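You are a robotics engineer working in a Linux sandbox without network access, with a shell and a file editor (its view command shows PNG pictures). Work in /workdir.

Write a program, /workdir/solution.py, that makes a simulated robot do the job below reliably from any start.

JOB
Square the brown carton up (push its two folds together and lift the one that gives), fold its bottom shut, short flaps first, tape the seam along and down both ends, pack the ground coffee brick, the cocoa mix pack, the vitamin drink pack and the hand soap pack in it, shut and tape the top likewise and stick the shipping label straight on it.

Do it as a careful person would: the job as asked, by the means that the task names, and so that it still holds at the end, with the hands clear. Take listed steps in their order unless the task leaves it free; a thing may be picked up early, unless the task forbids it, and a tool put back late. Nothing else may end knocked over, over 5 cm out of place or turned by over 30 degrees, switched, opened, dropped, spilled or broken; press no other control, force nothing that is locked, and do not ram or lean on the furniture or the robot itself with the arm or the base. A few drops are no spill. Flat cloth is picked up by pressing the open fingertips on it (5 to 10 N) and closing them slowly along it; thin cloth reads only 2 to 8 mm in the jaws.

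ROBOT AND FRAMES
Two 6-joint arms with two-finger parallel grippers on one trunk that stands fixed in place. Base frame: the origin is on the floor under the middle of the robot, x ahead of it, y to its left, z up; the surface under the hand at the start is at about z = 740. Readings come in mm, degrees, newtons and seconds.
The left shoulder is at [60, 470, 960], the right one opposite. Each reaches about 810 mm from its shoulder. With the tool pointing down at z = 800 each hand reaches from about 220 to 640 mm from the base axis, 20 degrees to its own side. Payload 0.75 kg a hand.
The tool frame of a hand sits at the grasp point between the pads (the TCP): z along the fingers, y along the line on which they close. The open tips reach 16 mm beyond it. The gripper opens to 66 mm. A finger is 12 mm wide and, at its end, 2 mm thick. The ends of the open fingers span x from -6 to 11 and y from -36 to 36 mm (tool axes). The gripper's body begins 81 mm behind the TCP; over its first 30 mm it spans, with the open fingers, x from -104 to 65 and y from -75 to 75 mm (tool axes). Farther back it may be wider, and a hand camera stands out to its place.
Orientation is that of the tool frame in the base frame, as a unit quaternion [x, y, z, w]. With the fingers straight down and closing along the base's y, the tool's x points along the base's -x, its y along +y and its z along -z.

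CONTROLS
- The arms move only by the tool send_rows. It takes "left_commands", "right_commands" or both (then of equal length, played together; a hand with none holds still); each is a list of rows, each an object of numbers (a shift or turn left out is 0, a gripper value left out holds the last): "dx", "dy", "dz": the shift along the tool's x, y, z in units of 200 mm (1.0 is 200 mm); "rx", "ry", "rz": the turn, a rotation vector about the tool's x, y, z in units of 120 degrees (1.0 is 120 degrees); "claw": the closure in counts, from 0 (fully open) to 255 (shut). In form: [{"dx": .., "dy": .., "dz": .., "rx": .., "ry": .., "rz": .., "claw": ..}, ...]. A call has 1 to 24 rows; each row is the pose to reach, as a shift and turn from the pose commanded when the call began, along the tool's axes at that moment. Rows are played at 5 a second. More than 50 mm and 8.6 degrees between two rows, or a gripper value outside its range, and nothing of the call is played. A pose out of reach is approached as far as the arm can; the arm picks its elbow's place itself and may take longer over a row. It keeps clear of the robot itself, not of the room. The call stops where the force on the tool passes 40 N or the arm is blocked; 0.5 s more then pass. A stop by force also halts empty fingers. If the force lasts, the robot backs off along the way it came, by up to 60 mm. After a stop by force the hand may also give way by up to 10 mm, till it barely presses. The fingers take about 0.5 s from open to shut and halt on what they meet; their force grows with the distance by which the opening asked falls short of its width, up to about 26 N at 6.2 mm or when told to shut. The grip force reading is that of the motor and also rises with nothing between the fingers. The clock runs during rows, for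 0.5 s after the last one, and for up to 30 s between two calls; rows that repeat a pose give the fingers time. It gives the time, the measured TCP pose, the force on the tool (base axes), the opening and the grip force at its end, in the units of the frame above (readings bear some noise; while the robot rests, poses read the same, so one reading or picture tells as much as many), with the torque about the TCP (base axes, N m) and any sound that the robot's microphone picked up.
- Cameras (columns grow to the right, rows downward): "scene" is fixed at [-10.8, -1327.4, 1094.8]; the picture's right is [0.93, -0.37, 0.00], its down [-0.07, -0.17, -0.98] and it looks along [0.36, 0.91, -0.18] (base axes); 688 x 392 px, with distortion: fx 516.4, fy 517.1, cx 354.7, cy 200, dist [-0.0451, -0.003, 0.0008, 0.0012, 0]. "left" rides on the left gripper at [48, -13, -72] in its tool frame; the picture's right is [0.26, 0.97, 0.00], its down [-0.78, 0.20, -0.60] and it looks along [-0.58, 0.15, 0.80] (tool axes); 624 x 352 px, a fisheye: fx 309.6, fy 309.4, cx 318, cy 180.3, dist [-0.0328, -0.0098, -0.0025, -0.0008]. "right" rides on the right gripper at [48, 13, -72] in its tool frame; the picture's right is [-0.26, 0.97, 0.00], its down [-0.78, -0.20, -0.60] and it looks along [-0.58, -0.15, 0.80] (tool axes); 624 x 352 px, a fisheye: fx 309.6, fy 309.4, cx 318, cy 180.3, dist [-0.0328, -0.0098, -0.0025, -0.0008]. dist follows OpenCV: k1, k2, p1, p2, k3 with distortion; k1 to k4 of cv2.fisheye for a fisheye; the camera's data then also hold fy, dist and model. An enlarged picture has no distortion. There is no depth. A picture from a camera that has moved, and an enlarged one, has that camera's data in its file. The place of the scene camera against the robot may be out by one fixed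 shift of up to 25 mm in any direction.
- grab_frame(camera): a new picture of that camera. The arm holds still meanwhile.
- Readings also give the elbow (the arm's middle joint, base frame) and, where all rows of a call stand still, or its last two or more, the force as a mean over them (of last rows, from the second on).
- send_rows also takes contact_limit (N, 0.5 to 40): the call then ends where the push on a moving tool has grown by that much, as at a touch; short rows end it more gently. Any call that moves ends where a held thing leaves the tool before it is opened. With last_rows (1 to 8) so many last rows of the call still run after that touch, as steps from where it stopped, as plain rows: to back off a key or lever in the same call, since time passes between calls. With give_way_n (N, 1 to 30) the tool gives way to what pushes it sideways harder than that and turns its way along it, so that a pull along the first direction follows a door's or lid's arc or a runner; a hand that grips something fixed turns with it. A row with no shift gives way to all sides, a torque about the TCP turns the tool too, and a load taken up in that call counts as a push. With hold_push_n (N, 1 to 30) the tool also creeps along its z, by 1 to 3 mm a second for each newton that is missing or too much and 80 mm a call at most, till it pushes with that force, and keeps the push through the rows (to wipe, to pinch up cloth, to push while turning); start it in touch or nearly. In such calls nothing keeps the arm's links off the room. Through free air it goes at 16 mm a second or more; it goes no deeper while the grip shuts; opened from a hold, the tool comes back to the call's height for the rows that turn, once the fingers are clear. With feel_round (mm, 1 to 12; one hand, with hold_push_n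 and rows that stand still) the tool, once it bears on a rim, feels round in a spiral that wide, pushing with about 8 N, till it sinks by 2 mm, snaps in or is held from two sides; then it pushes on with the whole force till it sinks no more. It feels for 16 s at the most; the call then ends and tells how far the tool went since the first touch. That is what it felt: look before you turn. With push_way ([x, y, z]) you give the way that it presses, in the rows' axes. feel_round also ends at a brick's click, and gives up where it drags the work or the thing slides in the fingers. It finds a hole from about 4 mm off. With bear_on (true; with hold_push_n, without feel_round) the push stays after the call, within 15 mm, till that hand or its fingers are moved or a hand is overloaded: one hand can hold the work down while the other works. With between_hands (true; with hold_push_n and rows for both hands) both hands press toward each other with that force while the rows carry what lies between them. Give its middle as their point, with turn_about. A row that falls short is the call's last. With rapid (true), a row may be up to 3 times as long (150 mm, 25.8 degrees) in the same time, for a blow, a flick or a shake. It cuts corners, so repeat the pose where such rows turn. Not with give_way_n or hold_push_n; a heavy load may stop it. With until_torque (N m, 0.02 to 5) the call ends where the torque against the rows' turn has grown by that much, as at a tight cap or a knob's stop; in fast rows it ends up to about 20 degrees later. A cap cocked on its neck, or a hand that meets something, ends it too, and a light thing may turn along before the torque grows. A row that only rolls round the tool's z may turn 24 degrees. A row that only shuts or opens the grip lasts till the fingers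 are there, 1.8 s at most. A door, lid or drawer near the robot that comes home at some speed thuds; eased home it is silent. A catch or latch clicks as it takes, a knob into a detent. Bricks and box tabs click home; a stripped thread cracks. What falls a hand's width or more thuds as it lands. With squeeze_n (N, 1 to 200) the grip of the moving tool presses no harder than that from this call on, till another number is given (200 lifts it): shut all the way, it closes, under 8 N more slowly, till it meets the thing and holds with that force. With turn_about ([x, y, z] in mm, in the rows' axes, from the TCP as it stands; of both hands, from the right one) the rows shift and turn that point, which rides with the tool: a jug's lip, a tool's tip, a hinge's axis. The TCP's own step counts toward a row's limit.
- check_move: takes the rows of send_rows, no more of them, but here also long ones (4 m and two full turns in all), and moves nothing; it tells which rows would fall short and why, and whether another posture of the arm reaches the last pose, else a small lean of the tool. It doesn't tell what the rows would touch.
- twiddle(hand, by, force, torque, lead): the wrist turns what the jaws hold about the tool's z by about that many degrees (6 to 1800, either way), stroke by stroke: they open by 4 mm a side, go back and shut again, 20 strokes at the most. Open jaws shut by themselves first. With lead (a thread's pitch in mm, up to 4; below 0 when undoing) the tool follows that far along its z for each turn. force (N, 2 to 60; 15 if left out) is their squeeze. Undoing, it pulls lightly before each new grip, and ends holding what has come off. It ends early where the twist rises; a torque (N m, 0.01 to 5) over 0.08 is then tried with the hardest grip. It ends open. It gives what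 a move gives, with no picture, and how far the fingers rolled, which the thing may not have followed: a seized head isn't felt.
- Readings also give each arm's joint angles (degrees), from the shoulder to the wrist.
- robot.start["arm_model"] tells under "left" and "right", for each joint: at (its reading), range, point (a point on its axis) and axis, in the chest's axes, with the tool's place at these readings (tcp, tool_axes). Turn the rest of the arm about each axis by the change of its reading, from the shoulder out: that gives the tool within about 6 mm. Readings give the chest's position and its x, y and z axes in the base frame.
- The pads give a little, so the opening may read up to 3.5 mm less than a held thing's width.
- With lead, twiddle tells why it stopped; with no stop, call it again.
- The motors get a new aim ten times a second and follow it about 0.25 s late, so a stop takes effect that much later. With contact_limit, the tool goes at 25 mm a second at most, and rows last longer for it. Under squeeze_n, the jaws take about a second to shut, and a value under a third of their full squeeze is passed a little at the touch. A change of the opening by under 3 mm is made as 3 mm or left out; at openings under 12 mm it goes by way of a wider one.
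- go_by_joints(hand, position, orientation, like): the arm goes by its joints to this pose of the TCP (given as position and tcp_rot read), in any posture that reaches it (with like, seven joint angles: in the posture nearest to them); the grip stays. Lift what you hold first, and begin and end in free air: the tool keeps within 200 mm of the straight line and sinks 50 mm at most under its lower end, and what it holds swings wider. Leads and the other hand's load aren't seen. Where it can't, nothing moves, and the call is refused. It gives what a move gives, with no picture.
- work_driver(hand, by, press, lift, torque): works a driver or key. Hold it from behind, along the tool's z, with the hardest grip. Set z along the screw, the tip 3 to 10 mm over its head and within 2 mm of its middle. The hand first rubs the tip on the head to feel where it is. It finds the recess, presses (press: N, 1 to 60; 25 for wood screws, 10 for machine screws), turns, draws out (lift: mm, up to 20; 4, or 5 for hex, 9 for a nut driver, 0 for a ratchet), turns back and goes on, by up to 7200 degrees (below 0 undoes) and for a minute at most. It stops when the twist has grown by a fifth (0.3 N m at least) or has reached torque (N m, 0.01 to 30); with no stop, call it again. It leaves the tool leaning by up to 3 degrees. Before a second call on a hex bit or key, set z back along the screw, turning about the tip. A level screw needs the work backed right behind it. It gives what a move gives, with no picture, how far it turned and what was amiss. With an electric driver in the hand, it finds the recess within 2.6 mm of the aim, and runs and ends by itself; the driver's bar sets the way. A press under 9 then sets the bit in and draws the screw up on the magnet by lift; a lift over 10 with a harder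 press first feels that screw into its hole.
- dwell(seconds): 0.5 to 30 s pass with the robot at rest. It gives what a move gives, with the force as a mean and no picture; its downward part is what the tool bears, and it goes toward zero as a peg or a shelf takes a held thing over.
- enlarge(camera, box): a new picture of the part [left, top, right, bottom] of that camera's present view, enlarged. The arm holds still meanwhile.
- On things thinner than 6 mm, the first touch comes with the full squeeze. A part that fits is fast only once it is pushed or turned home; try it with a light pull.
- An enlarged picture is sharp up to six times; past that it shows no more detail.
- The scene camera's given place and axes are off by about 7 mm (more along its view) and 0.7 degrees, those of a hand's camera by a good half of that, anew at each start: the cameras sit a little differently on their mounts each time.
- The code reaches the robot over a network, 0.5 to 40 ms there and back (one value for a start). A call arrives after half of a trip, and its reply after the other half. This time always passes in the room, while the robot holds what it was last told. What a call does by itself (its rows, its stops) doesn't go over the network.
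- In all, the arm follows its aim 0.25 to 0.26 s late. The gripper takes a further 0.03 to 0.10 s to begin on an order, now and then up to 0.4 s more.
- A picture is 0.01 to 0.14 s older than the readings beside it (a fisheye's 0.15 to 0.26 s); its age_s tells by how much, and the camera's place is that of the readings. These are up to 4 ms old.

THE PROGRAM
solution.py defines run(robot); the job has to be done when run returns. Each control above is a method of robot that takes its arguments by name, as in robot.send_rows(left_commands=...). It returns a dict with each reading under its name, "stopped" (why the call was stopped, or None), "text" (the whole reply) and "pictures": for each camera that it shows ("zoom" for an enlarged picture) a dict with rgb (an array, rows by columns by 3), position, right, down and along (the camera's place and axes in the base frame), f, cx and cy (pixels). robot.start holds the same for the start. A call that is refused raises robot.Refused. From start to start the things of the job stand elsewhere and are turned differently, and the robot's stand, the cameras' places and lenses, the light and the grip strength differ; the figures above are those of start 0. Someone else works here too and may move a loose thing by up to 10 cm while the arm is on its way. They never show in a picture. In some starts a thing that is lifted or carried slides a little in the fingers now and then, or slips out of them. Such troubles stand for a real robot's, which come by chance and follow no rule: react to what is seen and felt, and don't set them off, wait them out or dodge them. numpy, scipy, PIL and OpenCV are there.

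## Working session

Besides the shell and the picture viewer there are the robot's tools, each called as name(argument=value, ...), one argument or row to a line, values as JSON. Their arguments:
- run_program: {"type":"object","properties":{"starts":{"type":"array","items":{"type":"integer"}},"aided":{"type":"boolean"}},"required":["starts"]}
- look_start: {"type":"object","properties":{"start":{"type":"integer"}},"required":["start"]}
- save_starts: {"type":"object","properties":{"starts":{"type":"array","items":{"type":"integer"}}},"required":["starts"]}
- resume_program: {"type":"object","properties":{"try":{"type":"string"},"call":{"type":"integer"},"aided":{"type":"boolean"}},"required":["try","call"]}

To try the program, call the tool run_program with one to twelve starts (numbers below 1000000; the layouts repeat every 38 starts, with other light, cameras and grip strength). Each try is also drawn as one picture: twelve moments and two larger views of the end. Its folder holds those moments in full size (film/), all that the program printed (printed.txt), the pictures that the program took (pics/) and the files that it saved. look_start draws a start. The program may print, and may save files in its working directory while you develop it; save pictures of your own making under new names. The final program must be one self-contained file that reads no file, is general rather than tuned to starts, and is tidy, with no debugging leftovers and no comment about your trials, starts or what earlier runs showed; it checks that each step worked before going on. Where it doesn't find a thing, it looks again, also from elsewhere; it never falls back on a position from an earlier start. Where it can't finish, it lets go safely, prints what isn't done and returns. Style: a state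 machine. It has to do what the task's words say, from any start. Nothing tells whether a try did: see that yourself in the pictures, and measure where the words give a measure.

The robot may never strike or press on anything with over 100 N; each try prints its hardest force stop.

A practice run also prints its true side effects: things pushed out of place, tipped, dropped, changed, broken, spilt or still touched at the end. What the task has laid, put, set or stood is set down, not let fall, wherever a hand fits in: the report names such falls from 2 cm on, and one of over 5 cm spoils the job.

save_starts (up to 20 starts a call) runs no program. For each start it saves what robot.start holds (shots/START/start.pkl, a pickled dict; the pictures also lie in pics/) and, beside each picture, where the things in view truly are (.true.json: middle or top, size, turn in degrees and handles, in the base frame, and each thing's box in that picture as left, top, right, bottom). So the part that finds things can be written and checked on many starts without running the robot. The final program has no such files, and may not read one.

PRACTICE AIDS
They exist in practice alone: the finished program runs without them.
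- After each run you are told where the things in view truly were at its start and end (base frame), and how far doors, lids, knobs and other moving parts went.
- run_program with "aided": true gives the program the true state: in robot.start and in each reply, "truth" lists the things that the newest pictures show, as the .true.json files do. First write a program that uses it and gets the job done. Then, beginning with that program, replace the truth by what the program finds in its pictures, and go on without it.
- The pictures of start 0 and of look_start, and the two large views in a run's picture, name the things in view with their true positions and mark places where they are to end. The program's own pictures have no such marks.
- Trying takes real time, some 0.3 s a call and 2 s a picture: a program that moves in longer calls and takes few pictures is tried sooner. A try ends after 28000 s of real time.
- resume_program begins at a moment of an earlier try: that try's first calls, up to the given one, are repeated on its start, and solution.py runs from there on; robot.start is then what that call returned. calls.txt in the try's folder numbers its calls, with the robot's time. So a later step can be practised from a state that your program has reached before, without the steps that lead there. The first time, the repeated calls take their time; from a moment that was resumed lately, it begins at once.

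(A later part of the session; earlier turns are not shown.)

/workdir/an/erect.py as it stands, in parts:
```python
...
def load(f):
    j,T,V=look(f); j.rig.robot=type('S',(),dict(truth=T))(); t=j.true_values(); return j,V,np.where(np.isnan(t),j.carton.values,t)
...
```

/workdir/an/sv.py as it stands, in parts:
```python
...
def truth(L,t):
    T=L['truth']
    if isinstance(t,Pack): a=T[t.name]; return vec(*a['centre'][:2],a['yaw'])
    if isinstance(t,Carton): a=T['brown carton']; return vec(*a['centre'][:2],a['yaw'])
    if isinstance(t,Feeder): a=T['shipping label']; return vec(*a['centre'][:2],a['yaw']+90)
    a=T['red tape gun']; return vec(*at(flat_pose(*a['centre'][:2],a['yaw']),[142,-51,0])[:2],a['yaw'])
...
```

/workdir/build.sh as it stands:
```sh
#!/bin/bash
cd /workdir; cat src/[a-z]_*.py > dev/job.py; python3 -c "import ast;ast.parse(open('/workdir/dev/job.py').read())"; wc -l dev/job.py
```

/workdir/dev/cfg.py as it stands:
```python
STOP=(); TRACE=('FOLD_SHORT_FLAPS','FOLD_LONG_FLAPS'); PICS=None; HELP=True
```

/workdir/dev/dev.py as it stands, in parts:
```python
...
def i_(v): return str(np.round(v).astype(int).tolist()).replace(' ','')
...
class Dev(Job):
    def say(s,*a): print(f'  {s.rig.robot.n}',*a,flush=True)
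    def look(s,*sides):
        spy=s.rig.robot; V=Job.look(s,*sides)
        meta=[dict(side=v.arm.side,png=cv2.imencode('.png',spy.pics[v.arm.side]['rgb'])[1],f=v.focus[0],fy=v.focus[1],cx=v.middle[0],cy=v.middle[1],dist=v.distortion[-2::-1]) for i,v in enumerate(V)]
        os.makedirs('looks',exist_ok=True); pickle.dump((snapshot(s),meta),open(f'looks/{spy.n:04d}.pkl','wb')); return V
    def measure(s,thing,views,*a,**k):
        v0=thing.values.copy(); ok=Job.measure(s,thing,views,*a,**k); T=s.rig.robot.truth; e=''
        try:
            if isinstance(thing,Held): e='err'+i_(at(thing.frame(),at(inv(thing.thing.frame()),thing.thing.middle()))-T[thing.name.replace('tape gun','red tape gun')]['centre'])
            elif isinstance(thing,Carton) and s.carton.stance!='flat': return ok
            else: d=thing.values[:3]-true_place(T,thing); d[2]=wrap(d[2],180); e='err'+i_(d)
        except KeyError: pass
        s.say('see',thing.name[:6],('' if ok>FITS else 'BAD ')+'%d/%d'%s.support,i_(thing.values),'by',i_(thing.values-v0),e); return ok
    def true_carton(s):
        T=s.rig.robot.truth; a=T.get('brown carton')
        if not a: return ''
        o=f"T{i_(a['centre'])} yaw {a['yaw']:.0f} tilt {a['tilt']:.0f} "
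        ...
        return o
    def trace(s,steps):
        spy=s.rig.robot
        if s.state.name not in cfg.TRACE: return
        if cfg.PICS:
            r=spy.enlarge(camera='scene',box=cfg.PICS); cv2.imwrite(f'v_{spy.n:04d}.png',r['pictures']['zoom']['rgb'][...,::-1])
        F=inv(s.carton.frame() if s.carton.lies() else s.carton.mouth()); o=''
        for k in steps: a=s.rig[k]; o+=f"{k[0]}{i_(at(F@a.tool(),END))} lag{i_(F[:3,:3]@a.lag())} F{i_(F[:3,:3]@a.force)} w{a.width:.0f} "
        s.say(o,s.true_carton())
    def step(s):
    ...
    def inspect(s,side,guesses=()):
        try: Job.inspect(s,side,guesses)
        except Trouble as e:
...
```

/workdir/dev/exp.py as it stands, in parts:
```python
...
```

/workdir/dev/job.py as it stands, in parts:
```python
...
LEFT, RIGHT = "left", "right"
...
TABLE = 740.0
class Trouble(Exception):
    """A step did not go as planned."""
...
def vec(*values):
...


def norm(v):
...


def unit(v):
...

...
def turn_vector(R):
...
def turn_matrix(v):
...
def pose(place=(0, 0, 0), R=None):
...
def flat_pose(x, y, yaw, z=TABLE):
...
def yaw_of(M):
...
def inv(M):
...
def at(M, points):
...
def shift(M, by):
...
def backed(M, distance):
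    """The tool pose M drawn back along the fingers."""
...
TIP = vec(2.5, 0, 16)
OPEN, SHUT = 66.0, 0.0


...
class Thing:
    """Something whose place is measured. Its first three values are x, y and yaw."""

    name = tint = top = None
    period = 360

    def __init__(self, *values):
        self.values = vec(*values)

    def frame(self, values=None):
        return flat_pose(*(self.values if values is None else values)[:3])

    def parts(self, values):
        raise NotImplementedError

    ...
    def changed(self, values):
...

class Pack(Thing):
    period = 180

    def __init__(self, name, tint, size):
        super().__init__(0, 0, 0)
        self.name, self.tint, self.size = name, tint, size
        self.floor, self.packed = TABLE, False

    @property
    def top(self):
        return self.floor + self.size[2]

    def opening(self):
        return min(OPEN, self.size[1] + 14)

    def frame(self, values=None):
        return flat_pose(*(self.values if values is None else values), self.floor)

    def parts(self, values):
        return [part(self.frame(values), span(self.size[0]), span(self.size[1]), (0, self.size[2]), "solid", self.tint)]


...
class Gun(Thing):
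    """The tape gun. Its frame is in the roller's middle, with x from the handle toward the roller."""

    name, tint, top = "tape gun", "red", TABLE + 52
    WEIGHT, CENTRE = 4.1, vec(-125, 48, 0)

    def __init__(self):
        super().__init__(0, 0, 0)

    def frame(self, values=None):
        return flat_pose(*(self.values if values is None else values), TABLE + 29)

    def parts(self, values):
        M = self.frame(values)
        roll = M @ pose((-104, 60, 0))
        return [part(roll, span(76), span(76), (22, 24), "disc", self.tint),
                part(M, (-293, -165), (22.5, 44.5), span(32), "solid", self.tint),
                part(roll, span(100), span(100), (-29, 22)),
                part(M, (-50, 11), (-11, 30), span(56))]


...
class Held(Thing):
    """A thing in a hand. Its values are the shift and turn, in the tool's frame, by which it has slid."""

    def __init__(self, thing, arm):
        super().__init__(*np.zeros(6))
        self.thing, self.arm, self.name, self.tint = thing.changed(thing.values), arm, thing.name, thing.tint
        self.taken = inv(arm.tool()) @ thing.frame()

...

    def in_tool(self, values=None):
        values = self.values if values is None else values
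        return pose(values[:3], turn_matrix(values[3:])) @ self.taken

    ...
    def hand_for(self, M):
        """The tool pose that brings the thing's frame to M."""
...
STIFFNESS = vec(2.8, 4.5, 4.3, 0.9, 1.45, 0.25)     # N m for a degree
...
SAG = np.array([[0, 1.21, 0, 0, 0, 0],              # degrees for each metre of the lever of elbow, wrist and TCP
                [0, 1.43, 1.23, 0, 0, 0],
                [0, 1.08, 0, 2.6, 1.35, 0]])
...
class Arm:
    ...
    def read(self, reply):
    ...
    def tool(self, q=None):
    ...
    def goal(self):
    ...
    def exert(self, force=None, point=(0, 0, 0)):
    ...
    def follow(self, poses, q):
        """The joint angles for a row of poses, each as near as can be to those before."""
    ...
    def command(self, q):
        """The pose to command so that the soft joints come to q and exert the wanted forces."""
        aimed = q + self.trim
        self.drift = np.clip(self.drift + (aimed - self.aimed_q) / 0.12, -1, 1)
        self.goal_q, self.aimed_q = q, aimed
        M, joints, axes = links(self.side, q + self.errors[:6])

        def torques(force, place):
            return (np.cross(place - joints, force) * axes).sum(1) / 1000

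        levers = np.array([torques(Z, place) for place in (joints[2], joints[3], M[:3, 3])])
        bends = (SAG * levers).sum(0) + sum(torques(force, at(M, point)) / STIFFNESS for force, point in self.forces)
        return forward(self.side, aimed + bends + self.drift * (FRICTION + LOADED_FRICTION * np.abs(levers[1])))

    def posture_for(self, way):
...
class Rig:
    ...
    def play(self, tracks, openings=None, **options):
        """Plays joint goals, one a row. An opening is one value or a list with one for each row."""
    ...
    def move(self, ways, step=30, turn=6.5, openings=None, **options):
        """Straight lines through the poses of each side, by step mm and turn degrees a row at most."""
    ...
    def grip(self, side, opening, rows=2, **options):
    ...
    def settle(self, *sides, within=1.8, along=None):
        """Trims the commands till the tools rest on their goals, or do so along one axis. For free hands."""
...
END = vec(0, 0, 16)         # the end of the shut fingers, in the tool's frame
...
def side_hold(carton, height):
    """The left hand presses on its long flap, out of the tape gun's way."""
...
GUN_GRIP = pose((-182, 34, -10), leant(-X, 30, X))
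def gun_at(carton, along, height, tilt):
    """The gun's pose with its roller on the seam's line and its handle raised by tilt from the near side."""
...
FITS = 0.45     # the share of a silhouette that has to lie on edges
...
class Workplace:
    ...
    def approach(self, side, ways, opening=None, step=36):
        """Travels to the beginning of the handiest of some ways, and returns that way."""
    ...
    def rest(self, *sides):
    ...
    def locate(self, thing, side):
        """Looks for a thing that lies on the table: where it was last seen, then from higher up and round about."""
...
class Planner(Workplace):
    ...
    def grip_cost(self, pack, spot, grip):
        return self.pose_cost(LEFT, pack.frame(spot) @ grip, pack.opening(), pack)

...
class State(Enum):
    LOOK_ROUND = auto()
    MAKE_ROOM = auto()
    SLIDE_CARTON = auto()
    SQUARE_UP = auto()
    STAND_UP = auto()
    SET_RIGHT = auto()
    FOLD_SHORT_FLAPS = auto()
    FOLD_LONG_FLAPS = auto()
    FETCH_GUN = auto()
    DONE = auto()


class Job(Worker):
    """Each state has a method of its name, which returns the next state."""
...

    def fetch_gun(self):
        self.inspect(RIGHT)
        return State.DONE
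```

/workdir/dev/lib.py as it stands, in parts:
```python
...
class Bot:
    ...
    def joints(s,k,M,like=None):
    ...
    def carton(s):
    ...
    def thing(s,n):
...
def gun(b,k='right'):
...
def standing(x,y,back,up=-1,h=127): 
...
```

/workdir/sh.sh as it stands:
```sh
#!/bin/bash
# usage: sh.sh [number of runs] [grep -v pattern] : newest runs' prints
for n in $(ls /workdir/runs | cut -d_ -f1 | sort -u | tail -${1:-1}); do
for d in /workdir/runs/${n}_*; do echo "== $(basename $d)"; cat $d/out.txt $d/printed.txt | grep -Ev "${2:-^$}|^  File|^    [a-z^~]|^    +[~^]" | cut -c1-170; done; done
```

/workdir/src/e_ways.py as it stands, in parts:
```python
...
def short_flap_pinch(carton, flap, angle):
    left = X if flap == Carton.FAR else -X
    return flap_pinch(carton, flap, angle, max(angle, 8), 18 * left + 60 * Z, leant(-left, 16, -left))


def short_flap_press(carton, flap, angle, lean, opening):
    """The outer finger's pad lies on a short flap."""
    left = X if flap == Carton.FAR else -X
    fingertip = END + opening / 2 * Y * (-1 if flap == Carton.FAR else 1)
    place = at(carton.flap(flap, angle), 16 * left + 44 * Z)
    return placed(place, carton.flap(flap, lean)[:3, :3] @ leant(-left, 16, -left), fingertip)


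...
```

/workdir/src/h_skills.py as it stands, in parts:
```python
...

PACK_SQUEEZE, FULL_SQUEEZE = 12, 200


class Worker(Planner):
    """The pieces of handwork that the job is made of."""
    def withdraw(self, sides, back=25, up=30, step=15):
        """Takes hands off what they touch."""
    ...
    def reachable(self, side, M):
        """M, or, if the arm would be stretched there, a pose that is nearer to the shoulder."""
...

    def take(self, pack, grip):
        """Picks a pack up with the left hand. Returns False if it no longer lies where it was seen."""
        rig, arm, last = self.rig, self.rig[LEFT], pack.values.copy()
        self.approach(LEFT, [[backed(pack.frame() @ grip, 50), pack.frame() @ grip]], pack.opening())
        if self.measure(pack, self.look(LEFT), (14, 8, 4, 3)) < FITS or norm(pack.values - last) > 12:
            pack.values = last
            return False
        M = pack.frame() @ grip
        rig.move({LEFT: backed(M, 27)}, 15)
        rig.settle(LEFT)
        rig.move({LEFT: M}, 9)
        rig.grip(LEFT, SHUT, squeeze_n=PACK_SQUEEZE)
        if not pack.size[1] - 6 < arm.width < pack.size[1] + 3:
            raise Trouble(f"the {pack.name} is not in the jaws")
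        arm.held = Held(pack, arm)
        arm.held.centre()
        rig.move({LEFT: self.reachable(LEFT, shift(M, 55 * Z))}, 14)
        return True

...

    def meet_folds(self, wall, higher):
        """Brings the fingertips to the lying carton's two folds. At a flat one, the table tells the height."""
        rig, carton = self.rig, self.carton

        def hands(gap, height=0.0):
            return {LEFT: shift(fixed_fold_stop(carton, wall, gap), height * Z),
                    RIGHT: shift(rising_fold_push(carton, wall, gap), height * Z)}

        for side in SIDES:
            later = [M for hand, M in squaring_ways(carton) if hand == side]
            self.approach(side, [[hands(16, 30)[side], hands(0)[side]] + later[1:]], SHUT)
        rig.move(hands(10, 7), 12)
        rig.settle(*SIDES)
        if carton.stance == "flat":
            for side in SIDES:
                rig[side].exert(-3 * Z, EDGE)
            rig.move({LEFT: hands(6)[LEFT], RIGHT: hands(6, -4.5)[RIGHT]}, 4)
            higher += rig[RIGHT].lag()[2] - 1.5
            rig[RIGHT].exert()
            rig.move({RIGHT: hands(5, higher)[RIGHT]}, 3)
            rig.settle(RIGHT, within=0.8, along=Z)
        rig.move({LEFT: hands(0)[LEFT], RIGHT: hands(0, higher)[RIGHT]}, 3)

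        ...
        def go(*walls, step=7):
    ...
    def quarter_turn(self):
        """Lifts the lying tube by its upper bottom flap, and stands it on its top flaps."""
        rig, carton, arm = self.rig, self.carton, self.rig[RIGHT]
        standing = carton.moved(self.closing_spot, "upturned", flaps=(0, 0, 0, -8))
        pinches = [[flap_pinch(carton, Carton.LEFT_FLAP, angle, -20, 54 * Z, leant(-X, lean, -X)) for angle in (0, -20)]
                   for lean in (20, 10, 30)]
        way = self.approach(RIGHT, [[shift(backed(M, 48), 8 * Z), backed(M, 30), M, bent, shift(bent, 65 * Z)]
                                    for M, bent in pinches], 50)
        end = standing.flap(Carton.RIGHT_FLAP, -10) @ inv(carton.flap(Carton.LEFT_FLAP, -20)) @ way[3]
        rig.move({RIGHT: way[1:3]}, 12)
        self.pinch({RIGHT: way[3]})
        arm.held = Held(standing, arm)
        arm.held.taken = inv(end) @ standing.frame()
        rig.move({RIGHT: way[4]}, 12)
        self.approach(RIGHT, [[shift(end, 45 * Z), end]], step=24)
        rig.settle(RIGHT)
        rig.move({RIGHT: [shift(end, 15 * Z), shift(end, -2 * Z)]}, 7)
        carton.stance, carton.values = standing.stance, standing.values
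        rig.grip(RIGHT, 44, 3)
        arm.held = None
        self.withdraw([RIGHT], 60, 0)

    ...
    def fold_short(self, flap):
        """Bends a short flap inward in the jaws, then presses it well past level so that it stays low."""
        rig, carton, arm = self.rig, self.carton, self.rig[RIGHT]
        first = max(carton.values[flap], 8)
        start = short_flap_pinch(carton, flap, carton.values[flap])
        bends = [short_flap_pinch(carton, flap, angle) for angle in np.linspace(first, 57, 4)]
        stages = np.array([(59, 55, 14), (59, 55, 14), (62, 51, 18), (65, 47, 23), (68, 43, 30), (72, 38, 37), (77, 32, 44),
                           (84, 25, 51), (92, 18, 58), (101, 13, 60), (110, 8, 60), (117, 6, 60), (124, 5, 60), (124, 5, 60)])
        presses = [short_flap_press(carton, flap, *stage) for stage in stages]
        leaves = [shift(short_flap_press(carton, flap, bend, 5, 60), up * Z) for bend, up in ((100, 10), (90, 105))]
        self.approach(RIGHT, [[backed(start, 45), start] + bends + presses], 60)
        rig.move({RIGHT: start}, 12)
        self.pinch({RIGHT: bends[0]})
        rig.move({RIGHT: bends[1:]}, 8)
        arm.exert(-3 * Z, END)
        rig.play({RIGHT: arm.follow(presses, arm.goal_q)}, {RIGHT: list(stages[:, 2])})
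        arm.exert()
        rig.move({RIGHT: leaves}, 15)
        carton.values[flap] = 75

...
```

```bash
cd /workdir && ./sh.sh
```

```text
== 073_start13
0.5 from /workdir/runs/072_start13/ck/0214_FOLD_SHORT_FLAPS_t380.pkl
214 t=380 FOLD_SHORT_FLAPS
  215 r[-163,-108,178] lag[2,2,1] F[0,6,2] w0  T[398,4,866] yaw 163 tilt 90 bB-32 bT1 fB-32 lB69 lW87 rB-1
  217 inspected [370,-65,-16,88,71,1,-32,-35] err [-3,3,1,1,2,3,0,-2] tilt 90
  218 r[-110,8,83] lag[-1,-2,0] F[0,1,2] w60  T[398,4,866] yaw 163 tilt 90 bB-32 bT1 fB-32 lB69 lW87 rB-1
  219 r[-114,23,40] lag[0,1,-1] F[1,1,1] w60  T[398,4,866] yaw 163 tilt 90 bB-32 bT1 fB-32 lB69 lW87 rB-1
  220 r[-115,23,39] lag[0,1,-2] F[0,1,2] w3  T[393,7,867] yaw 163 tilt 90 bB-32 bT1 fB-32 lB69 lW87 rB7
  221 r[-107,23,39] lag[-3,0,-1] F[-3,-6,0] w3  T[400,5,866] yaw 163 tilt 90 bB-32 bT1 fB-32 lB69 lW87 rB7
  222 r[-75,22,23] lag[-1,1,3] F[-3,-5,3] w3  T[403,4,866] yaw 164 tilt 90 bB-32 bT1 fB-32 fT1 lB82 lW86 rB52
  223 r[-41,18,0] lag[4,4,30] F[3,2,12] w58  T[415,-4,866] yaw 161 tilt 90 bB-32 bT1 fB-32 fT4 lB69 lW88 rB87
  224 r[-36,12,99] lag[1,-1,1] F[0,-1,-2] w61  T[425,-12,866] yaw 161 tilt 90 bB-32 bT1 fB-32 fT1 lB69 lW83 rB49
224 t=397 FOLD_SHORT_FLAPS
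  225 r[-34,-169,195] lag[-2,1,2] F[3,4,2] w0  T[425,-12,866] yaw 161 tilt 90 bB-32 fB-32 fT1 lB69 lW83 rB49
  227 inspected [390,-78,-18,84,73,81,-32,-35] err [-2,4,1,0,4,32,0,-3] tilt 90
  228 r[-44,0,53] lag[0,-2,0] F[-3,-5,-2] w60  T[425,-12,866] yaw 161 tilt 90 bB-32 fB-32 fT1 lB69 lW83 rB49
  229 r[-77,18,24] lag[-1,0,-1] F[1,1,2] w60  T[425,-12,866] yaw 161 tilt 90 bB-32 fB-32 fT1 lB69 lW83 rB49
  230 r[-78,19,24] lag[-2,0,-1] F[2,1,3] w3  T[425,-11,866] yaw 161 tilt 90 bB-32 fB-32 fT2 lB70 lW83 rB51
  231 r[-78,19,24] lag[-2,0,-1] F[3,1,6] w3  T[425,-11,866] yaw 161 tilt 90 bB-32 fB-32 fT2 lB70 lW83 rB51
  232 r[-71,19,26] lag[0,1,6] F[-4,-5,6] w3  T[426,-12,869] yaw 161 tilt 90 bB-32 fB-32 fT2 lB81 lW85 rB54
  233 r[-42,11,-19] lag[2,2,12] F[3,4,7] w61  T[434,-18,866] yaw 162 tilt 90 bB-32 fB-32 fT2 lB69 lW85 rB129
  234 r[-36,7,99] lag[1,0,0] F[-1,-1,-3] w61  T[433,-18,866] yaw 163 tilt 90 bB-32 fB-32 fT1 lB69 lW87 rB67
234 t=413 FOLD_SHORT_FLAPS
  235 r[-165,-108,174] lag[1,0,0] F[1,4,2] w0  T[433,-18,866] yaw 163 tilt 90 bB-32 fB-32 fT1 lB69 lW87 rB67
  237 inspected [405,-87,-16,88,71,68,-32,-35] err [-2,3,1,0,2,1,0,-2] tilt 90
237 t=416 FOLD_LONG_FLAPS
  238 r[106,-278,139] lag[1,1,0] F[4,3,2] w0  T[433,-18,866] yaw 163 tilt 90 bB-32 fB-32 fT1 lB69 lW87 rB67
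  239 l[29,29,93] lag[1,-3,0] F[-8,6,-4] w66  T[433,-18,866] yaw 163 tilt 90 bB-32 fB-32 fT1 lB69 lW87 rB67
  240 l[28,28,28] lag[-1,-4,0] F[3,-4,1] w66  T[433,-18,866] yaw 163 tilt 90 bB-32 fB-32 fT1 lB69 lW87 rB67
  241 l[23,32,-10] lag[-1,1,-9] F[6,-5,3] w66  T[424,-10,866] yaw 165 tilt 90 bB-32 fB-32 fT1 lB84 lW88 rB93
  242 l[20,36,-15] lag[2,4,4] F[9,-4,9] w66  T[422,-8,866] yaw 165 tilt 90 bB-32 fB-35 lB88 lW87 rB97
  243 r[33,-147,42] lag[2,-1,0] F[4,3,-1] w0  T[421,-8,866] yaw 165 tilt 90 bB-32 fB-36 lB88 lW87 rB98
  244 r[32,-43,46] lag[1,-1,0] F[-4,-7,0] w0  T[421,-7,866] yaw 165 tilt 90 bB31 fB-36 lB88 lW87 rB98
  245 r[31,-21,23] lag[0,2,2] F[-3,-3,5] w0  T[421,-7,866] yaw 165 tilt 90 bB67 fB-36 lB88 lW87 rB98
  246 r[31,-21,3] lag[-1,-2,-2] F[1,1,12] w0  T[418,-10,866] yaw 165 tilt 90 bB90 fB-32 lB90 lW88 rB98
  247 l[-27,51,71] lag[0,-1,-1] F[5,-5,0] w66  T[418,-9,866] yaw 165 tilt 90 bB90 bT3 fB-32 lB90 lW88 rB90
  248 l[-41,147,42] lag[1,0,0] F[1,-1,3] w0  T[418,-9,866] yaw 165 tilt 90 bB90 bT3 fB-32 lB90 lW88 rB90
  249 l[-36,49,47] lag[5,7,0] F[-6,9,2] w0  T[418,-9,866] yaw 165 tilt 90 bB90 bT3 fB40 lB90 lW88 rB90
  250 l[-36,28,20] lag[5,5,-1] F[-2,7,5] w0  T[418,-10,866] yaw 165 tilt 90 bB90 bT3 fB74 lB90 lW88 rB90
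  251 l[-38,24,5] lag[3,6,0] F[-1,7,16] w0  T[418,-10,866] yaw 165 tilt 90 bB90 bT3 fB90 lB90 lW88 rB90
  252 l[-40,34,79] lag[1,0,-1] F[-1,0,-3] w0  T[418,-10,866] yaw 165 tilt 90 bB90 bT3 fB46 lB90 lW88 rB90
  253 l[-62,-1,74] lag[0,-1,-1] F[0,0,1] w66  T[418,-10,866] yaw 165 tilt 90 bB90 bT3 fB46 lB90 lW88 rB90
  254 l[-62,-1,56] lag[0,-1,1] F[1,-1,4] w66  T[418,-10,866] yaw 165 tilt 90 bB90 bT3 fB47 lB90 lW88 rB90
  255 l[-66,-3,9] lag[-4,-2,6] F[-8,5,24] w65  T[418,-11,866] yaw 166 tilt 90 bB90 bT4 fB90 lB90 lW88 rB90
  256 r[31,-88,74] lag[-1,1,-1] F[3,3,0] w0  T[417,-13,866] yaw 166 tilt 90 bB90 bT5 fB90 lB90 lW88 rB90
256 t=469 FETCH_GUN
  259 inspected [395,-82,-13,88,95,100,76,92] err [-1,5,1,0,5,10,-14,2] tilt 90
```

```bash
cd /workdir && python - <<'E'
def sub(f,a,b):
    s=open(f).read(); assert s.count(a)==1,(f,a,s.count(a)); open(f,'w').write(s.replace(a,b))
open('/workdir/an/sub.py','w').write('''def sub(f,a,b):
    f='/workdir/src/'+[x for x in __import__('os').listdir('/workdir/src') if x.startswith(f)][0]
    s=open(f).read(); assert s.count(a)==1,(f,a,s.count(a)); open(f,'w').write(s.replace(a,b))
def cut(f,a,b,new):
    f='/workdir/src/'+[x for x in __import__('os').listdir('/workdir/src') if x.startswith(f)][0]
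    s=open(f).read(); assert s.count(a)==1,(f,a,s.count(a)); i=s.index(a); j=s.index(b,i+1) if b else len(s); open(f,'w').write(s[:i]+new+s[j:])
''')
sub('src/e_ways.py',"18 * left + 60 * Z","18 * left + 67 * Z")
sub('src/e_ways.py',"16 * left + 44 * Z","16 * left + 52 * Z")
s=open('src/h_skills.py').read()
a=s.index('        stages = np.array([(59'); b=s.index('        presses = [')
s=s[:a]+'''        stages = np.array([(61, 58, 14), (61, 58, 14), (64, 57, 16), (68, 55, 20), (72, 51, 26), (76, 45, 33), (81, 37, 40),
                           (87, 28, 46), (94, 19, 50), (102, 13, 50), (110, 8, 50), (117, 6, 50), (124, 5, 50), (124, 5, 50)])
'''+s[b:]
s=s.replace("np.linspace(first, 57, 4)","np.linspace(first, 60, 4)").replace("bend, 5, 60), up","bend, 5, 50), up")
s=s.replace("""        rig.play({RIGHT: arm.follow(presses, arm.goal_q)}, {RIGHT: list(stages[:, 2])})
""","""        for i in range(0,14,2): rig.play({RIGHT: arm.follow(presses[i:i+2], arm.goal_q)}, {RIGHT: list(stages[i:i+2, 2])})
""")
open('src/h_skills.py','w').write(s)
E
./build.sh; echo "STOP=('FOLD_SHORT_FLAPS',); TRACE=('FOLD_SHORT_FLAPS',); PICS=None; HELP=True" > dev/cfg.py
```

```text
1952 dev/job.py
```

resume_program(
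  try="072_start13",
  call=214,
  aided=true,
)

```text
start 13: the program ran to its end; ended at 400 s after 16 calls; force stops 0; side effects: none; picture: runs/074_start13/film.png
truly, at the start (base frame, mm): brown carton middle [380.0, -203.0, 742.0], turned 23.0 degrees; ground coffee brick middle [338.0, 23.0, 760.0], turned 2.0 degrees; brown carton inside top [398.0, -244.0, 818.0], turned 23.0 degrees; cocoa mix pack middle [322.0, 152.0, 758.0], turned -155.0 degrees; vitamin drink pack middle [494.0, 144.0, 755.0], turned 96.0 degrees; hand soap pack middle [437.0, 304.0, 755.0], turned -178.0 degrees; shipping label middle [603.0, 86.0, 815.0], turned -110.0 degrees; brown carton left wall middle [348.0, -216.0, 748.0], turned to 2.0 degrees (shut 90.0, open 0.0); brown carton left bottom flap middle [381.0, -295.0, 748.0], turned to 0.0 degrees (shut 90.0, open 0.0); brown carton front bottom flap middle [415.0, -285.0, 742.0], turned to 0.0 degrees (shut 90.0, open 0.0); brown carton left top flap middle [315.0, -138.0, 748.0], turned to 0.0 degrees (shut 90.0, open 0.0); brown carton back wall middle [518.0, -144.0, 751.0], turned to 178.0 degrees (shut 90.0, open 0.0); brown carton front top flap middle [346.0, -121.0, 742.0], turned to 0.0 degrees (shut 90.0, open 0.0); brown carton back bottom flap middle [553.0, -226.0, 751.0], turned to 0.0 degrees (shut 90.0, open 0.0); brown carton back top flap middle [484.0, -62.0, 751.0], turned to 0.0 degrees (shut 90.0, open 0.0); brown carton right bottom flap middle [584.0, -209.0, 744.0], turned to -0.0 degrees (shut 90.0, open 0.0)
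truly, at the end (base frame, mm): brown carton middle [413.0, 2.0, 866.0], turned 166.0 degrees; ground coffee brick middle [555.0, 326.0, 760.0], turned 0.0 degrees; brown carton inside top [394.0, -73.0, 911.0], turned 166.0 degrees; cocoa mix pack middle [316.0, 329.0, 758.0], turned -179.0 degrees; vitamin drink pack middle [494.0, 144.0, 755.0], turned 96.0 degrees; hand soap pack middle [437.0, 304.0, 755.0], turned -178.0 degrees; shipping label middle [603.0, 86.0, 815.0], turned -110.0 degrees; brown carton right bottom flap middle [317.0, -54.0, 926.0], turned to 70.9 degrees (shut 90.0, open 0.0); brown carton front bottom flap middle [418.0, 21.0, 949.0], turned to -32.2 degrees (shut 90.0, open 0.0); brown carton back bottom flap middle [363.0, -165.0, 949.0], turned to -32.2 degrees (shut 90.0, open 0.0); brown carton left bottom flap middle [465.0, -90.0, 927.0], turned to 68.8 degrees (shut 90.0, open 0.0); brown carton right wall middle [282.0, -44.0, 866.0], turned to 87.4 degrees (shut 90.0, open 0.0); brown carton back wall middle [368.0, -146.0, 866.0], turned to 92.6 degrees (shut 90.0, open 0.0); brown carton left wall middle [499.0, -100.0, 866.0], turned to 87.4 degrees (shut 90.0, open 0.0); brown carton right top flap middle [282.0, -44.0, 782.0], turned to 0.0 degrees (shut 90.0, open 0.0); brown carton front top flap middle [413.0, 1.0, 778.0], turned to 1.0 degrees (shut 90.0, open 0.0)
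truly, parts that move: brown carton left wall turns from 90 (shut) to 0 (open) degrees: 2 at the start, 2 to 88.1 on the way, 87.4 at the end; brown carton left bottom flap turns from 90 (shut) to 0 (open) degrees: 0 at the start, 0 to 87.2 on the way, 68.8 at the end; brown carton front bottom flap turns from 90 (shut) to 0 (open) degrees: 0 at the start, -32.3 to 0 on the way, -32.2 at the end; brown carton left top flap turns from 90 (shut) to 0 (open) degrees: 0 at the start, 0 to 0.2 on the way, 0.2 at the end; brown carton back wall turns from 90 (shut) to 0 (open) degrees: 178 at the start, 91.9 to 178 on the way, 92.6 at the end; brown carton front top flap turns from 90 (shut) to 0 (open) degrees: 0 at the start, 0 to 1.8 on the way, 1 at the end; brown carton back bottom flap turns from 90 (shut) to 0 (open) degrees: 0 at the start, -32.3 to 0 on the way, -32.2 at the end; brown carton back top flap turns from 90 (shut) to 0 (open) degrees: 0 at the start, 0 to 1.1 on the way, 0.4 at the end
```

```bash
cd /workdir && ./sh.sh
```

```text
== 074_start13
0.5 from /workdir/runs/073_start13/ck/0214_FOLD_SHORT_FLAPS_t380.pkl
214 t=380 FOLD_SHORT_FLAPS
  215 r[-164,-108,178] lag[1,2,1] F[0,6,2] w0  T[398,4,866] yaw 163 tilt 90 bB-32 bT1 fB-32 lB69 lW87 rB-1
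  217 inspected [370,-65,-16,88,71,1,-32,-35] err [-2,3,1,0,2,3,0,-2] tilt 90
  218 r[-110,8,90] lag[-1,-2,0] F[0,1,2] w60  T[398,4,866] yaw 163 tilt 90 bB-32 bT1 fB-32 lB69 lW87 rB-1
  219 r[-114,23,47] lag[0,0,-1] F[1,1,1] w60  T[398,4,866] yaw 163 tilt 90 bB-32 bT1 fB-32 lB69 lW87 rB-1
  220 r[-115,23,44] lag[-1,0,-4] F[0,-1,1] w3  T[392,8,866] yaw 163 tilt 90 bB-32 bT1 fB-32 lB69 lW87 rB7
  221 r[-106,23,46] lag[-2,1,-1] F[-2,-6,-2] w3  T[401,6,867] yaw 163 tilt 90 bB-32 bT1 fB-32 lB69 lW87 rB7
  222 r[-65,22,29] lag[1,1,7] F[-4,-5,10] w3  T[406,5,868] yaw 164 tilt 90 bB-32 bT1 fB-32 fT1 lB84 lW86 rB53
  223 r[-64,16,18] lag[-2,2,3] F[3,7,3] w15  T[412,-1,866] yaw 163 tilt 90 bB-32 bT1 fB-32 lB87 lW87 rB50
  224 r[-60,15,14] lag[-3,1,6] F[-1,3,6] w21  T[415,-3,866] yaw 163 tilt 90 bB-32 bT1 fB-32 lB87 lW88 rB51
  225 r[-54,15,7] lag[-5,1,10] F[0,4,7] w34  T[419,-4,866] yaw 163 tilt 90 bB-32 bT1 fB-32 lB78 lW88 rB50
  226 r[-42,15,-1] lag[-3,2,11] F[1,5,8] w47  T[420,-3,866] yaw 163 tilt 90 bB-32 bT1 fB-32 fT2 lB69 lW88 rB67
  227 r[-36,15,-11] lag[0,2,9] F[3,5,7] w50  T[420,-3,866] yaw 163 tilt 90 bB-32 bT1 fB-32 fT2 lB69 lW88 rB100
  228 r[-39,15,-19] lag[1,2,11] F[2,4,8] w50  T[420,-4,866] yaw 163 tilt 90 bB-32 fB-32 fT2 lB69 lW88 rB126
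  229 r[-40,14,-27] lag[3,1,9] F[3,5,5] w50  T[419,-3,867] yaw 164 tilt 90 bB-32 fB-32 fT2 lB69 lW88 rB137
  230 r[-35,11,100] lag[0,-1,1] F[-1,-1,-3] w50  T[413,2,866] yaw 166 tilt 90 bB-32 fB-32 fT1 lB69 lW87 rB71
230 t=400 FOLD_SHORT_FLAPS
```

```bash
cd /workdir && python - <<'E'
import sys; sys.path.insert(0,'dev')
from off import *
j,T=pickle.load(open('runs/073_start13/ck/0256_FETCH_GUN_t469.pkl','rb'))
print(T['red tape gun']); print(T['brown carton']); print([k for k in T if 'carton' not in k]); print(j.gun.values, j.carton.values,j.closing_spot)
E
cat dev/off.py; grep -n "def gunframe" -A8 dev/lib.py; grep -n "def gunat" -A6 dev/lib.py; ls runs/048_start18 runs/047_start18
```

```text
{'name': 'red tape gun', 'centre': [535.0, -482.0, 769.0], 'size': [307.0, 125.0, 58.0], 'yaw': 12.0, 'tilt': 0, 'foot_top_z': [740.0, 798.0], 'handles': [[447.0, -518.0, 769.0]]}
{'name': 'brown carton', 'centre': [417.0, -13.0, 866.0], 'size': [220.0, 101.0, 4.0], 'yaw': 166.0, 'tilt': 90, 'foot_top_z': [816.0, 917.0]}
['ground coffee brick', 'cocoa mix pack', 'vitamin drink pack', 'hand soap pack', 'shipping label', 'label feeder', 'red tape gun']
[ 686.7 -498.2   11.9] [407.1 -90.3 -17.   87.2  95.   95.   90.   90. ] [375. -65. -18.]
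"""offline helpers"""
import sys; sys.path.insert(0,'/workdir/dev')
from draw import *
import dev, pickle, glob, time, os
np.set_printoptions(precision=1,suppress=True,linewidth=190)
def look(f,rig=None):
    b,meta=pickle.load(open(f,'rb')); j,truth=pickle.loads(b); d=os.path.dirname(os.path.dirname(f)); V=[]
    if rig is not None:
        for k in SIDES: rig[k].q=j.rig[k].q; rig[k].width=j.rig[k].width; rig[k].opening=j.rig[k].opening; rig[k].held=j.rig[k].held
    for m in meta:
        V.append(View(dict(m,rgb=cv2.imdecode(m['png'],1)),rig or j.rig,m['side']))
    return j,truth,V
def survey(d,n=8):
    F=sorted(glob.glob(f'/workdir/runs/{d}/looks/*.pkl'))[:n]; j,T,V=look(F[0])
    for f in F[1:]: _,T,v=look(f,j.rig); V+=v
    for k in SIDES: j.rig[k].card=card_chroma([v for v in V if v.arm.side==k])
    return j,T,V
from dev import true_place, i_
167:def gunframe(t):
168-    """truth -> frame at the roller's middle (x=u, y=w, z=n); gun lying on its side"""
169-    R=rot(Z,t['yaw']); return T(np.array(t['centre'])+R@[142,-51,0],R)
170-def gunat(p,d,alpha,up=Z):
171-    d=unit(d); s,c=sc(alpha); u=-(c*d+s*up); w=-(s*d-c*up)
172-    return T(p,np.column_stack([u,w,np.cross(u,w)]))
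173-def refit_gun(b,k='right'):
174-    """practice only: correct the in-hand pose from the truth of centre and handle"""
175-    t=b.truth['red tape gun']; G=b.pose(k)@inv(b.mem['H']); c=ap(G,[-142,51,0]); h=ap(G,[-235,34,0])
170:def gunat(p,d,alpha,up=Z):
171-    d=unit(d); s,c=sc(alpha); u=-(c*d+s*up); w=-(s*d-c*up)
172-    return T(p,np.column_stack([u,w,np.cross(u,w)]))
173-def refit_gun(b,k='right'):
174-    """practice only: correct the in-hand pose from the truth of centre and handle"""
175-    t=b.truth['red tape gun']; G=b.pose(k)@inv(b.mem['H']); c=ap(G,[-142,51,0]); h=ap(G,[-235,34,0])
176-    a=unit(c-h); e=unit(np.array(t['centre'])-t['handles'][0]); R=Rot.from_rotvec(np.cross(a,e)).as_matrix()
runs/047_start18:
calls.txt
film
film.png
hist.pkl
out.txt
pics
printed.txt
solution.py
v_147_l.png
v_148_h.png
v_149_z.png
v_156_z.png
v_157_l.png

runs/048_start18:
calls.txt
film
film.png
hist.pkl
out.txt
pics
printed.txt
solution.py
v_162_z.png
v_171_z.png
v_172_l.png
```

View /workdir/runs/047_start18/v_147_l.png

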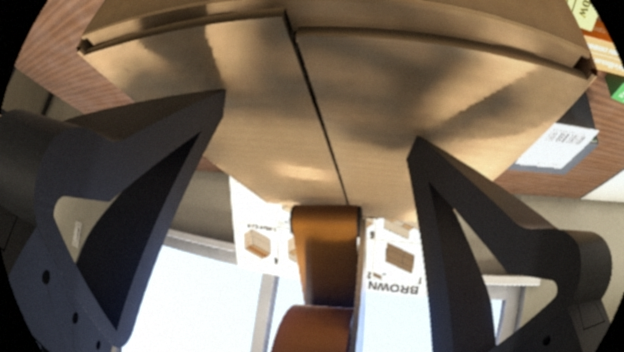

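```bash
cd /workdir
python - <<'E'
import sys; sys.path.insert(0,'an')
from sub import *
sub('h',"""        for i in range(0,14,2): rig.play({RIGHT: arm.follow(presses[i:i+2], arm.goal_q)}, {RIGHT: list(stages[i:i+2, 2])})
""","""        rig.play({RIGHT: arm.follow(presses, arm.goal_q)}, {RIGHT: list(stages[:, 2])})
""")
sub('b',"""    name = tint = top = None
    period = 360
""","""    name = tint = top = None
    period = 360
    weight, centre = 0.0, vec(0, 0, 0)
""")
sub('b',"""class Pack(Thing):
    period = 180
""","""class Pack(Thing):
    period, hand, squeeze = 180, LEFT, 12
""")
sub('b',"""        self.floor, self.packed = TABLE, False
""","""        self.thickness, self.opening = size[1], min(OPEN, size[1] + 14)
        self.floor, self.packed = TABLE, False
""")
cut('b',"    def opening(self):","    def frame(self, values=None):\n        return flat_pose(*(self.values if values is None else values), self.floor)","")
sub('b',"""    WEIGHT, CENTRE = 4.1, vec(-125, 48, 0)
""","""    hand, squeeze, thickness, opening = RIGHT, FULL_SQUEEZE, 22, 42
    weight, centre = 4.1, vec(-125, 48, 0)
""")
sub('a',"OPEN, SHUT = 66.0, 0.0\n","OPEN, SHUT, FULL_SQUEEZE = 66.0, 0.0, 200\n")
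cut('b',"    def __init__(self, thing, arm):","    def in_tool(",'''    def __init__(self, thing, arm, taken):
        super().__init__(*np.zeros(6))
        self.thing, self.arm, self.name, self.tint = thing.changed(thing.values), arm, thing.name, thing.tint
        self.taken = taken

''')
sub('c',"""        levers = np.array([torques(Z, place) for place in (joints[2], joints[3], M[:3, 3])])
        bends = (SAG * levers).sum(0) + sum(torques(force, at(M, point)) / STIFFNESS for force, point in self.forces)
""","""        levers = np.array([torques(Z, place) for place in (joints[2], joints[3], M[:3, 3])])
        loads = [(held.thing.weight * Z, at(held.in_tool(), held.thing.centre)) for held in [self.held] if held]
        bends = (SAG * levers).sum(0) + sum(torques(force, at(M, point)) / STIFFNESS for force, point in self.forces + loads)
""")
sub('h',"PACK_SQUEEZE, FULL_SQUEEZE = 12, 200\n\n\n","")
cut('h',"    def take(self","    def meet_folds",'''    def take(self, thing, grip):
        """Picks a pack or the gun up. Returns False if it no longer lies where it was seen."""
        rig, side, last = self.rig, thing.hand, thing.values.copy()
        self.approach(side, [[backed(thing.frame() @ grip, 50), thing.frame() @ grip]], thing.opening)
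        if self.measure(thing, self.look(side), (14, 8, 4, 3)) < FITS or norm(thing.values - last) > 12:
            thing.values = last
            return False
        M = thing.frame() @ grip
        rig.move({side: backed(M, 27)}, 15)
        rig.settle(side)
        rig.move({side: M}, 9)
        miss = at(inv(rig[side].tool()), M[:3, 3]) * (1, 0, 1)
        rig.grip(side, SHUT, squeeze_n=thing.squeeze)
        if not thing.thickness - 6 < rig[side].width < thing.thickness + 3:
            raise Trouble(f"the {thing.name} is not in the jaws")
        rig[side].held = Held(thing, rig[side], pose(miss) @ inv(grip))
        rig.move({side: self.reachable(side, shift(M, 55 * Z))}, 10)
        return True

    def set_down(self, thing, M, height=55):
        """Lowers a thing in the hand till its frame is at M, and lets go of it."""
        rig, side = self.rig, thing.hand
        held = rig[side].held
        self.approach(side, [[shift(held.hand_for(M), height * Z), held.hand_for(M)]], step=28)
        rig.settle(side)
        if self.measure(held, self.look(side), (12, 7, 4, 3)) < FITS:
            held.values[:] = 0
        rig.move({side: shift(held.hand_for(M), 15 * Z)}, 15)
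        rig.settle(side)
        rig.move({side: shift(held.hand_for(M), -Z)}, 6)
        thing.values = vec(*held.frame()[:2, 3], yaw_of(held.frame()))
        rig[side].held = None
        rig.grip(side, thing.opening, 3, squeeze_n=FULL_SQUEEZE)
        self.withdraw([side], 50, 0)

''')
sub('h',"""        arm.held = Held(standing, arm)
        arm.held.taken = inv(end) @ standing.frame()
""","""        arm.held = Held(standing, arm, inv(end) @ standing.frame())
""")
sub('g',"pack.opening(), pack)","pack.opening, pack)")
open('src/h_skills.py','a').write('''
    def roll(self, push, *places, step=8):
        """Moves the gun's roller through places (along, height, tilt) while it presses (along, up)."""
        arm, mouth = self.rig[RIGHT], self.carton.mouth()
        arm.exert(mouth[:3, :3] @ vec(push[0], 0, push[1]), arm.held.in_tool()[:3, 3])
        self.rig.move({RIGHT: [arm.held.hand_for(gun_at(self.carton, *place)) for place in places]}, step, 3)

    def tape(self):
        """Draws the tape up the far wall, along the seam and down the near wall."""
        rig, carton, held = self.rig, self.carton, self.rig[RIGHT].held
        places = ((150, 40, 85), (150, -70, 85), (125, 13, 85), (0, 13, 58), (-130, 13, 38), (-130, -60, 34))
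        self.approach(RIGHT, [[held.hand_for(gun_at(carton, *place)) for place in places]], step=24)
        rig.settle(RIGHT)
        self.measure(held, self.look(LEFT, RIGHT)[1:], (12, 7, 4, 3))
        self.roll((0, 0), (145, -70, 85), step=15)
        rig.settle(RIGHT)
        self.roll((-5, 0), (123, -70, 85), step=6)
        self.roll((-5, 0), (123, -30, 85))
        self.roll((-5, 0), (123, 8, 85))
        self.roll((-2, 0), (121, 24, 83), (113, 24, 80))
        self.roll((0, -6), (113, 11, 78), step=6)
        self.roll((0, -6), (60, 11, 68))
        self.look(LEFT)
        self.roll((0, -6), (10, 11, 60))
        rig[LEFT].exert()
        rig.move({LEFT: shift(backed(rig[LEFT].goal(), 25), 25 * Z)}, 12)
        way = self.approach(LEFT, [[side_hold(carton, 35), side_hold(carton, 3)]], SHUT)
        rig[LEFT].exert(-9 * Z, END)
        rig.move({LEFT: way[1]}, 7)
        self.roll((0, -6), (-60, 11, 48))
        self.roll((0, -6), (-112, 11, 38))
        self.roll((0, -3), (-131, 11, 36), step=6)
        self.roll((0, 0), (-131, -8, 34), step=6)
        self.roll((5, 0), (-123, -8, 34), step=6)
        self.roll((5, 0), (-123, -35, 34))
        self.roll((5, 0), (-123, -62, 34))
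        self.roll((0, 0), (-140, -62, 34), (-145, 50, 40), step=15)
        self.withdraw([LEFT], 40, 30)
''')
cut('i',"    def fetch_gun(self):",None,'''    def fetch_gun(self):
        self.inspect(RIGHT)
        self.locate(self.gun, RIGHT)
        return State.TAPE if self.take(self.gun, GUN_GRIP) else State.FETCH_GUN

    def tape_seam(self):
        self.tape()
        return State.PUT_GUN_BACK

    def put_gun_back(self):
        self.rest(LEFT)
        self.set_down(self.gun, self.gun.frame())
        return State.TURN_OVER

    def turn_over(self):
        self.inspect(RIGHT)
        return State.DONE
'''.replace('State.TAPE ','State.TAPE_SEAM '))
sub('i',"    FETCH_GUN = auto()\n","    FETCH_GUN = auto()\n    TAPE_SEAM = auto()\n    PUT_GUN_BACK = auto()\n    TURN_OVER = auto()\n")
s=open('dev/dev.py').read()
s=s.replace("""        s.say(o,s.true_carton())""","""        h=s.rig[RIGHT].held
        if h and h.name=='tape gun' and RIGHT in steps:
            t=spy.truth['red tape gun']; G=h.frame(); c=at(G,[-142,51,0]); e=unit(vec(*t['centre'])-t['handles'][0]); a=unit(c-at(G,[-235,34,0]))
            R=turn_matrix(np.degrees(np.cross(a,e))); tr=vec(*t['centre'])+R@(G[:3,3]-c)
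            s.say('roller',i_(at(F,G[:3,3])),'true',i_(at(F,tr)),'turn',i_(G[:3,:3].T@turn_vector(R)),o[o.index('lag'):],s.true_carton()[:22]); return
        s.say(o,s.true_carton())""")
open('dev/dev.py','w').write(s)
E
./build.sh; echo "STOP=('PUT_GUN_BACK',); TRACE=('FETCH_GUN','TAPE_SEAM'); PICS=None; HELP=True" > dev/cfg.py
```

```text
1993 dev/job.py
```

resume_program(
  try="073_start13",
  call=256,
  aided=true,
)

```text
start 13: the program ran to its end; ended at 537 s after 45 calls; force stops 0; side effects: wj gun is still touched; picture: runs/075_start13/film.png
truly, at the start (base frame, mm): brown carton middle [380.0, -203.0, 742.0], turned 23.0 degrees; ground coffee brick middle [338.0, 23.0, 760.0], turned 2.0 degrees; brown carton inside top [398.0, -244.0, 818.0], turned 23.0 degrees; cocoa mix pack middle [322.0, 152.0, 758.0], turned -155.0 degrees; vitamin drink pack middle [494.0, 144.0, 755.0], turned 96.0 degrees; hand soap pack middle [437.0, 304.0, 755.0], turned -178.0 degrees; shipping label middle [603.0, 86.0, 815.0], turned -110.0 degrees; brown carton left wall middle [348.0, -216.0, 748.0], turned to 2.0 degrees (shut 90.0, open 0.0); brown carton left bottom flap middle [381.0, -295.0, 748.0], turned to 0.0 degrees (shut 90.0, open 0.0); brown carton front bottom flap middle [415.0, -285.0, 742.0], turned to 0.0 degrees (shut 90.0, open 0.0); brown carton left top flap middle [315.0, -138.0, 748.0], turned to 0.0 degrees (shut 90.0, open 0.0); brown carton back wall middle [518.0, -144.0, 751.0], turned to 178.0 degrees (shut 90.0, open 0.0); brown carton front top flap middle [346.0, -121.0, 742.0], turned to 0.0 degrees (shut 90.0, open 0.0); brown carton back bottom flap middle [553.0, -226.0, 751.0], turned to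 0.0 degrees (shut 90.0, open 0.0); brown carton back top flap middle [484.0, -62.0, 751.0], turned to 0.0 degrees (shut 90.0, open 0.0); brown carton right bottom flap middle [584.0, -209.0, 744.0], turned to -0.0 degrees (shut 90.0, open 0.0)
truly, at the end (base frame, mm): brown carton middle [414.0, -11.0, 866.0], turned 166.0 degrees; ground coffee brick middle [555.0, 326.0, 760.0], turned 0.0 degrees; brown carton inside top [395.0, -85.0, 911.0], turned 166.0 degrees; cocoa mix pack middle [316.0, 329.0, 758.0], turned -179.0 degrees; vitamin drink pack middle [494.0, 144.0, 755.0], turned 96.0 degrees; hand soap pack middle [437.0, 304.0, 755.0], turned -178.0 degrees; shipping label middle [603.0, 86.0, 815.0], turned -110.0 degrees; brown carton right bottom flap middle [321.0, -67.0, 913.0], turned to 90.0 degrees (shut 90.0, open 0.0); red tape gun middle [396.0, -92.0, 1079.0], turned 2.0 degrees; brown carton right wall middle [284.0, -57.0, 866.0], turned to 88.1 degrees (shut 90.0, open 0.0); brown carton front bottom flap middle [404.0, -48.0, 917.0], turned to 90.3 degrees (shut 90.0, open 0.0); brown carton back bottom flap middle [380.0, -121.0, 917.0], turned to 90.3 degrees (shut 90.0, open 0.0); brown carton back wall middle [371.0, -158.0, 866.0], turned to 91.9 degrees (shut 90.0, open 0.0); brown carton left bottom flap middle [464.0, -102.0, 913.0], turned to 90.0 degrees (shut 90.0, open 0.0); brown carton right top flap middle [284.0, -57.0, 782.0], turned to 0.0 degrees (shut 90.0, open 0.0); brown carton back top flap middle [371.0, -157.0, 778.0], turned to 2.1 degrees (shut 90.0, open 0.0)
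truly, parts that move: brown carton left wall turns from 90 (shut) to 0 (open) degrees: 2 at the start, 2 to 88.4 on the way, 88.1 at the end; brown carton left bottom flap turns from 90 (shut) to 0 (open) degrees: 0 at the start, 0 to 90 on the way, 90 at the end; brown carton front bottom flap turns from 90 (shut) to 0 (open) degrees: 0 at the start, -35.7 to 90.3 on the way, 90.3 at the end; brown carton left top flap turns from 90 (shut) to 0 (open) degrees: 0 at the start, 0 to 0.2 on the way, 0.2 at the end; brown carton back wall turns from 90 (shut) to 0 (open) degrees: 178 at the start, 91.6 to 178 on the way, 91.9 at the end; brown carton front top flap turns from 90 (shut) to 0 (open) degrees: 0 at the start, -1.3 to 4 on the way, -1.2 at the end; brown carton back bottom flap turns from 90 (shut) to 0 (open) degrees: 0 at the start, -32.3 to 90.3 on the way, 90.3 at the end; brown carton back top flap turns from 90 (shut) to 0 (open) degrees: 0 at the start, -0.5 to 5 on the way, 2.1 at the end
```

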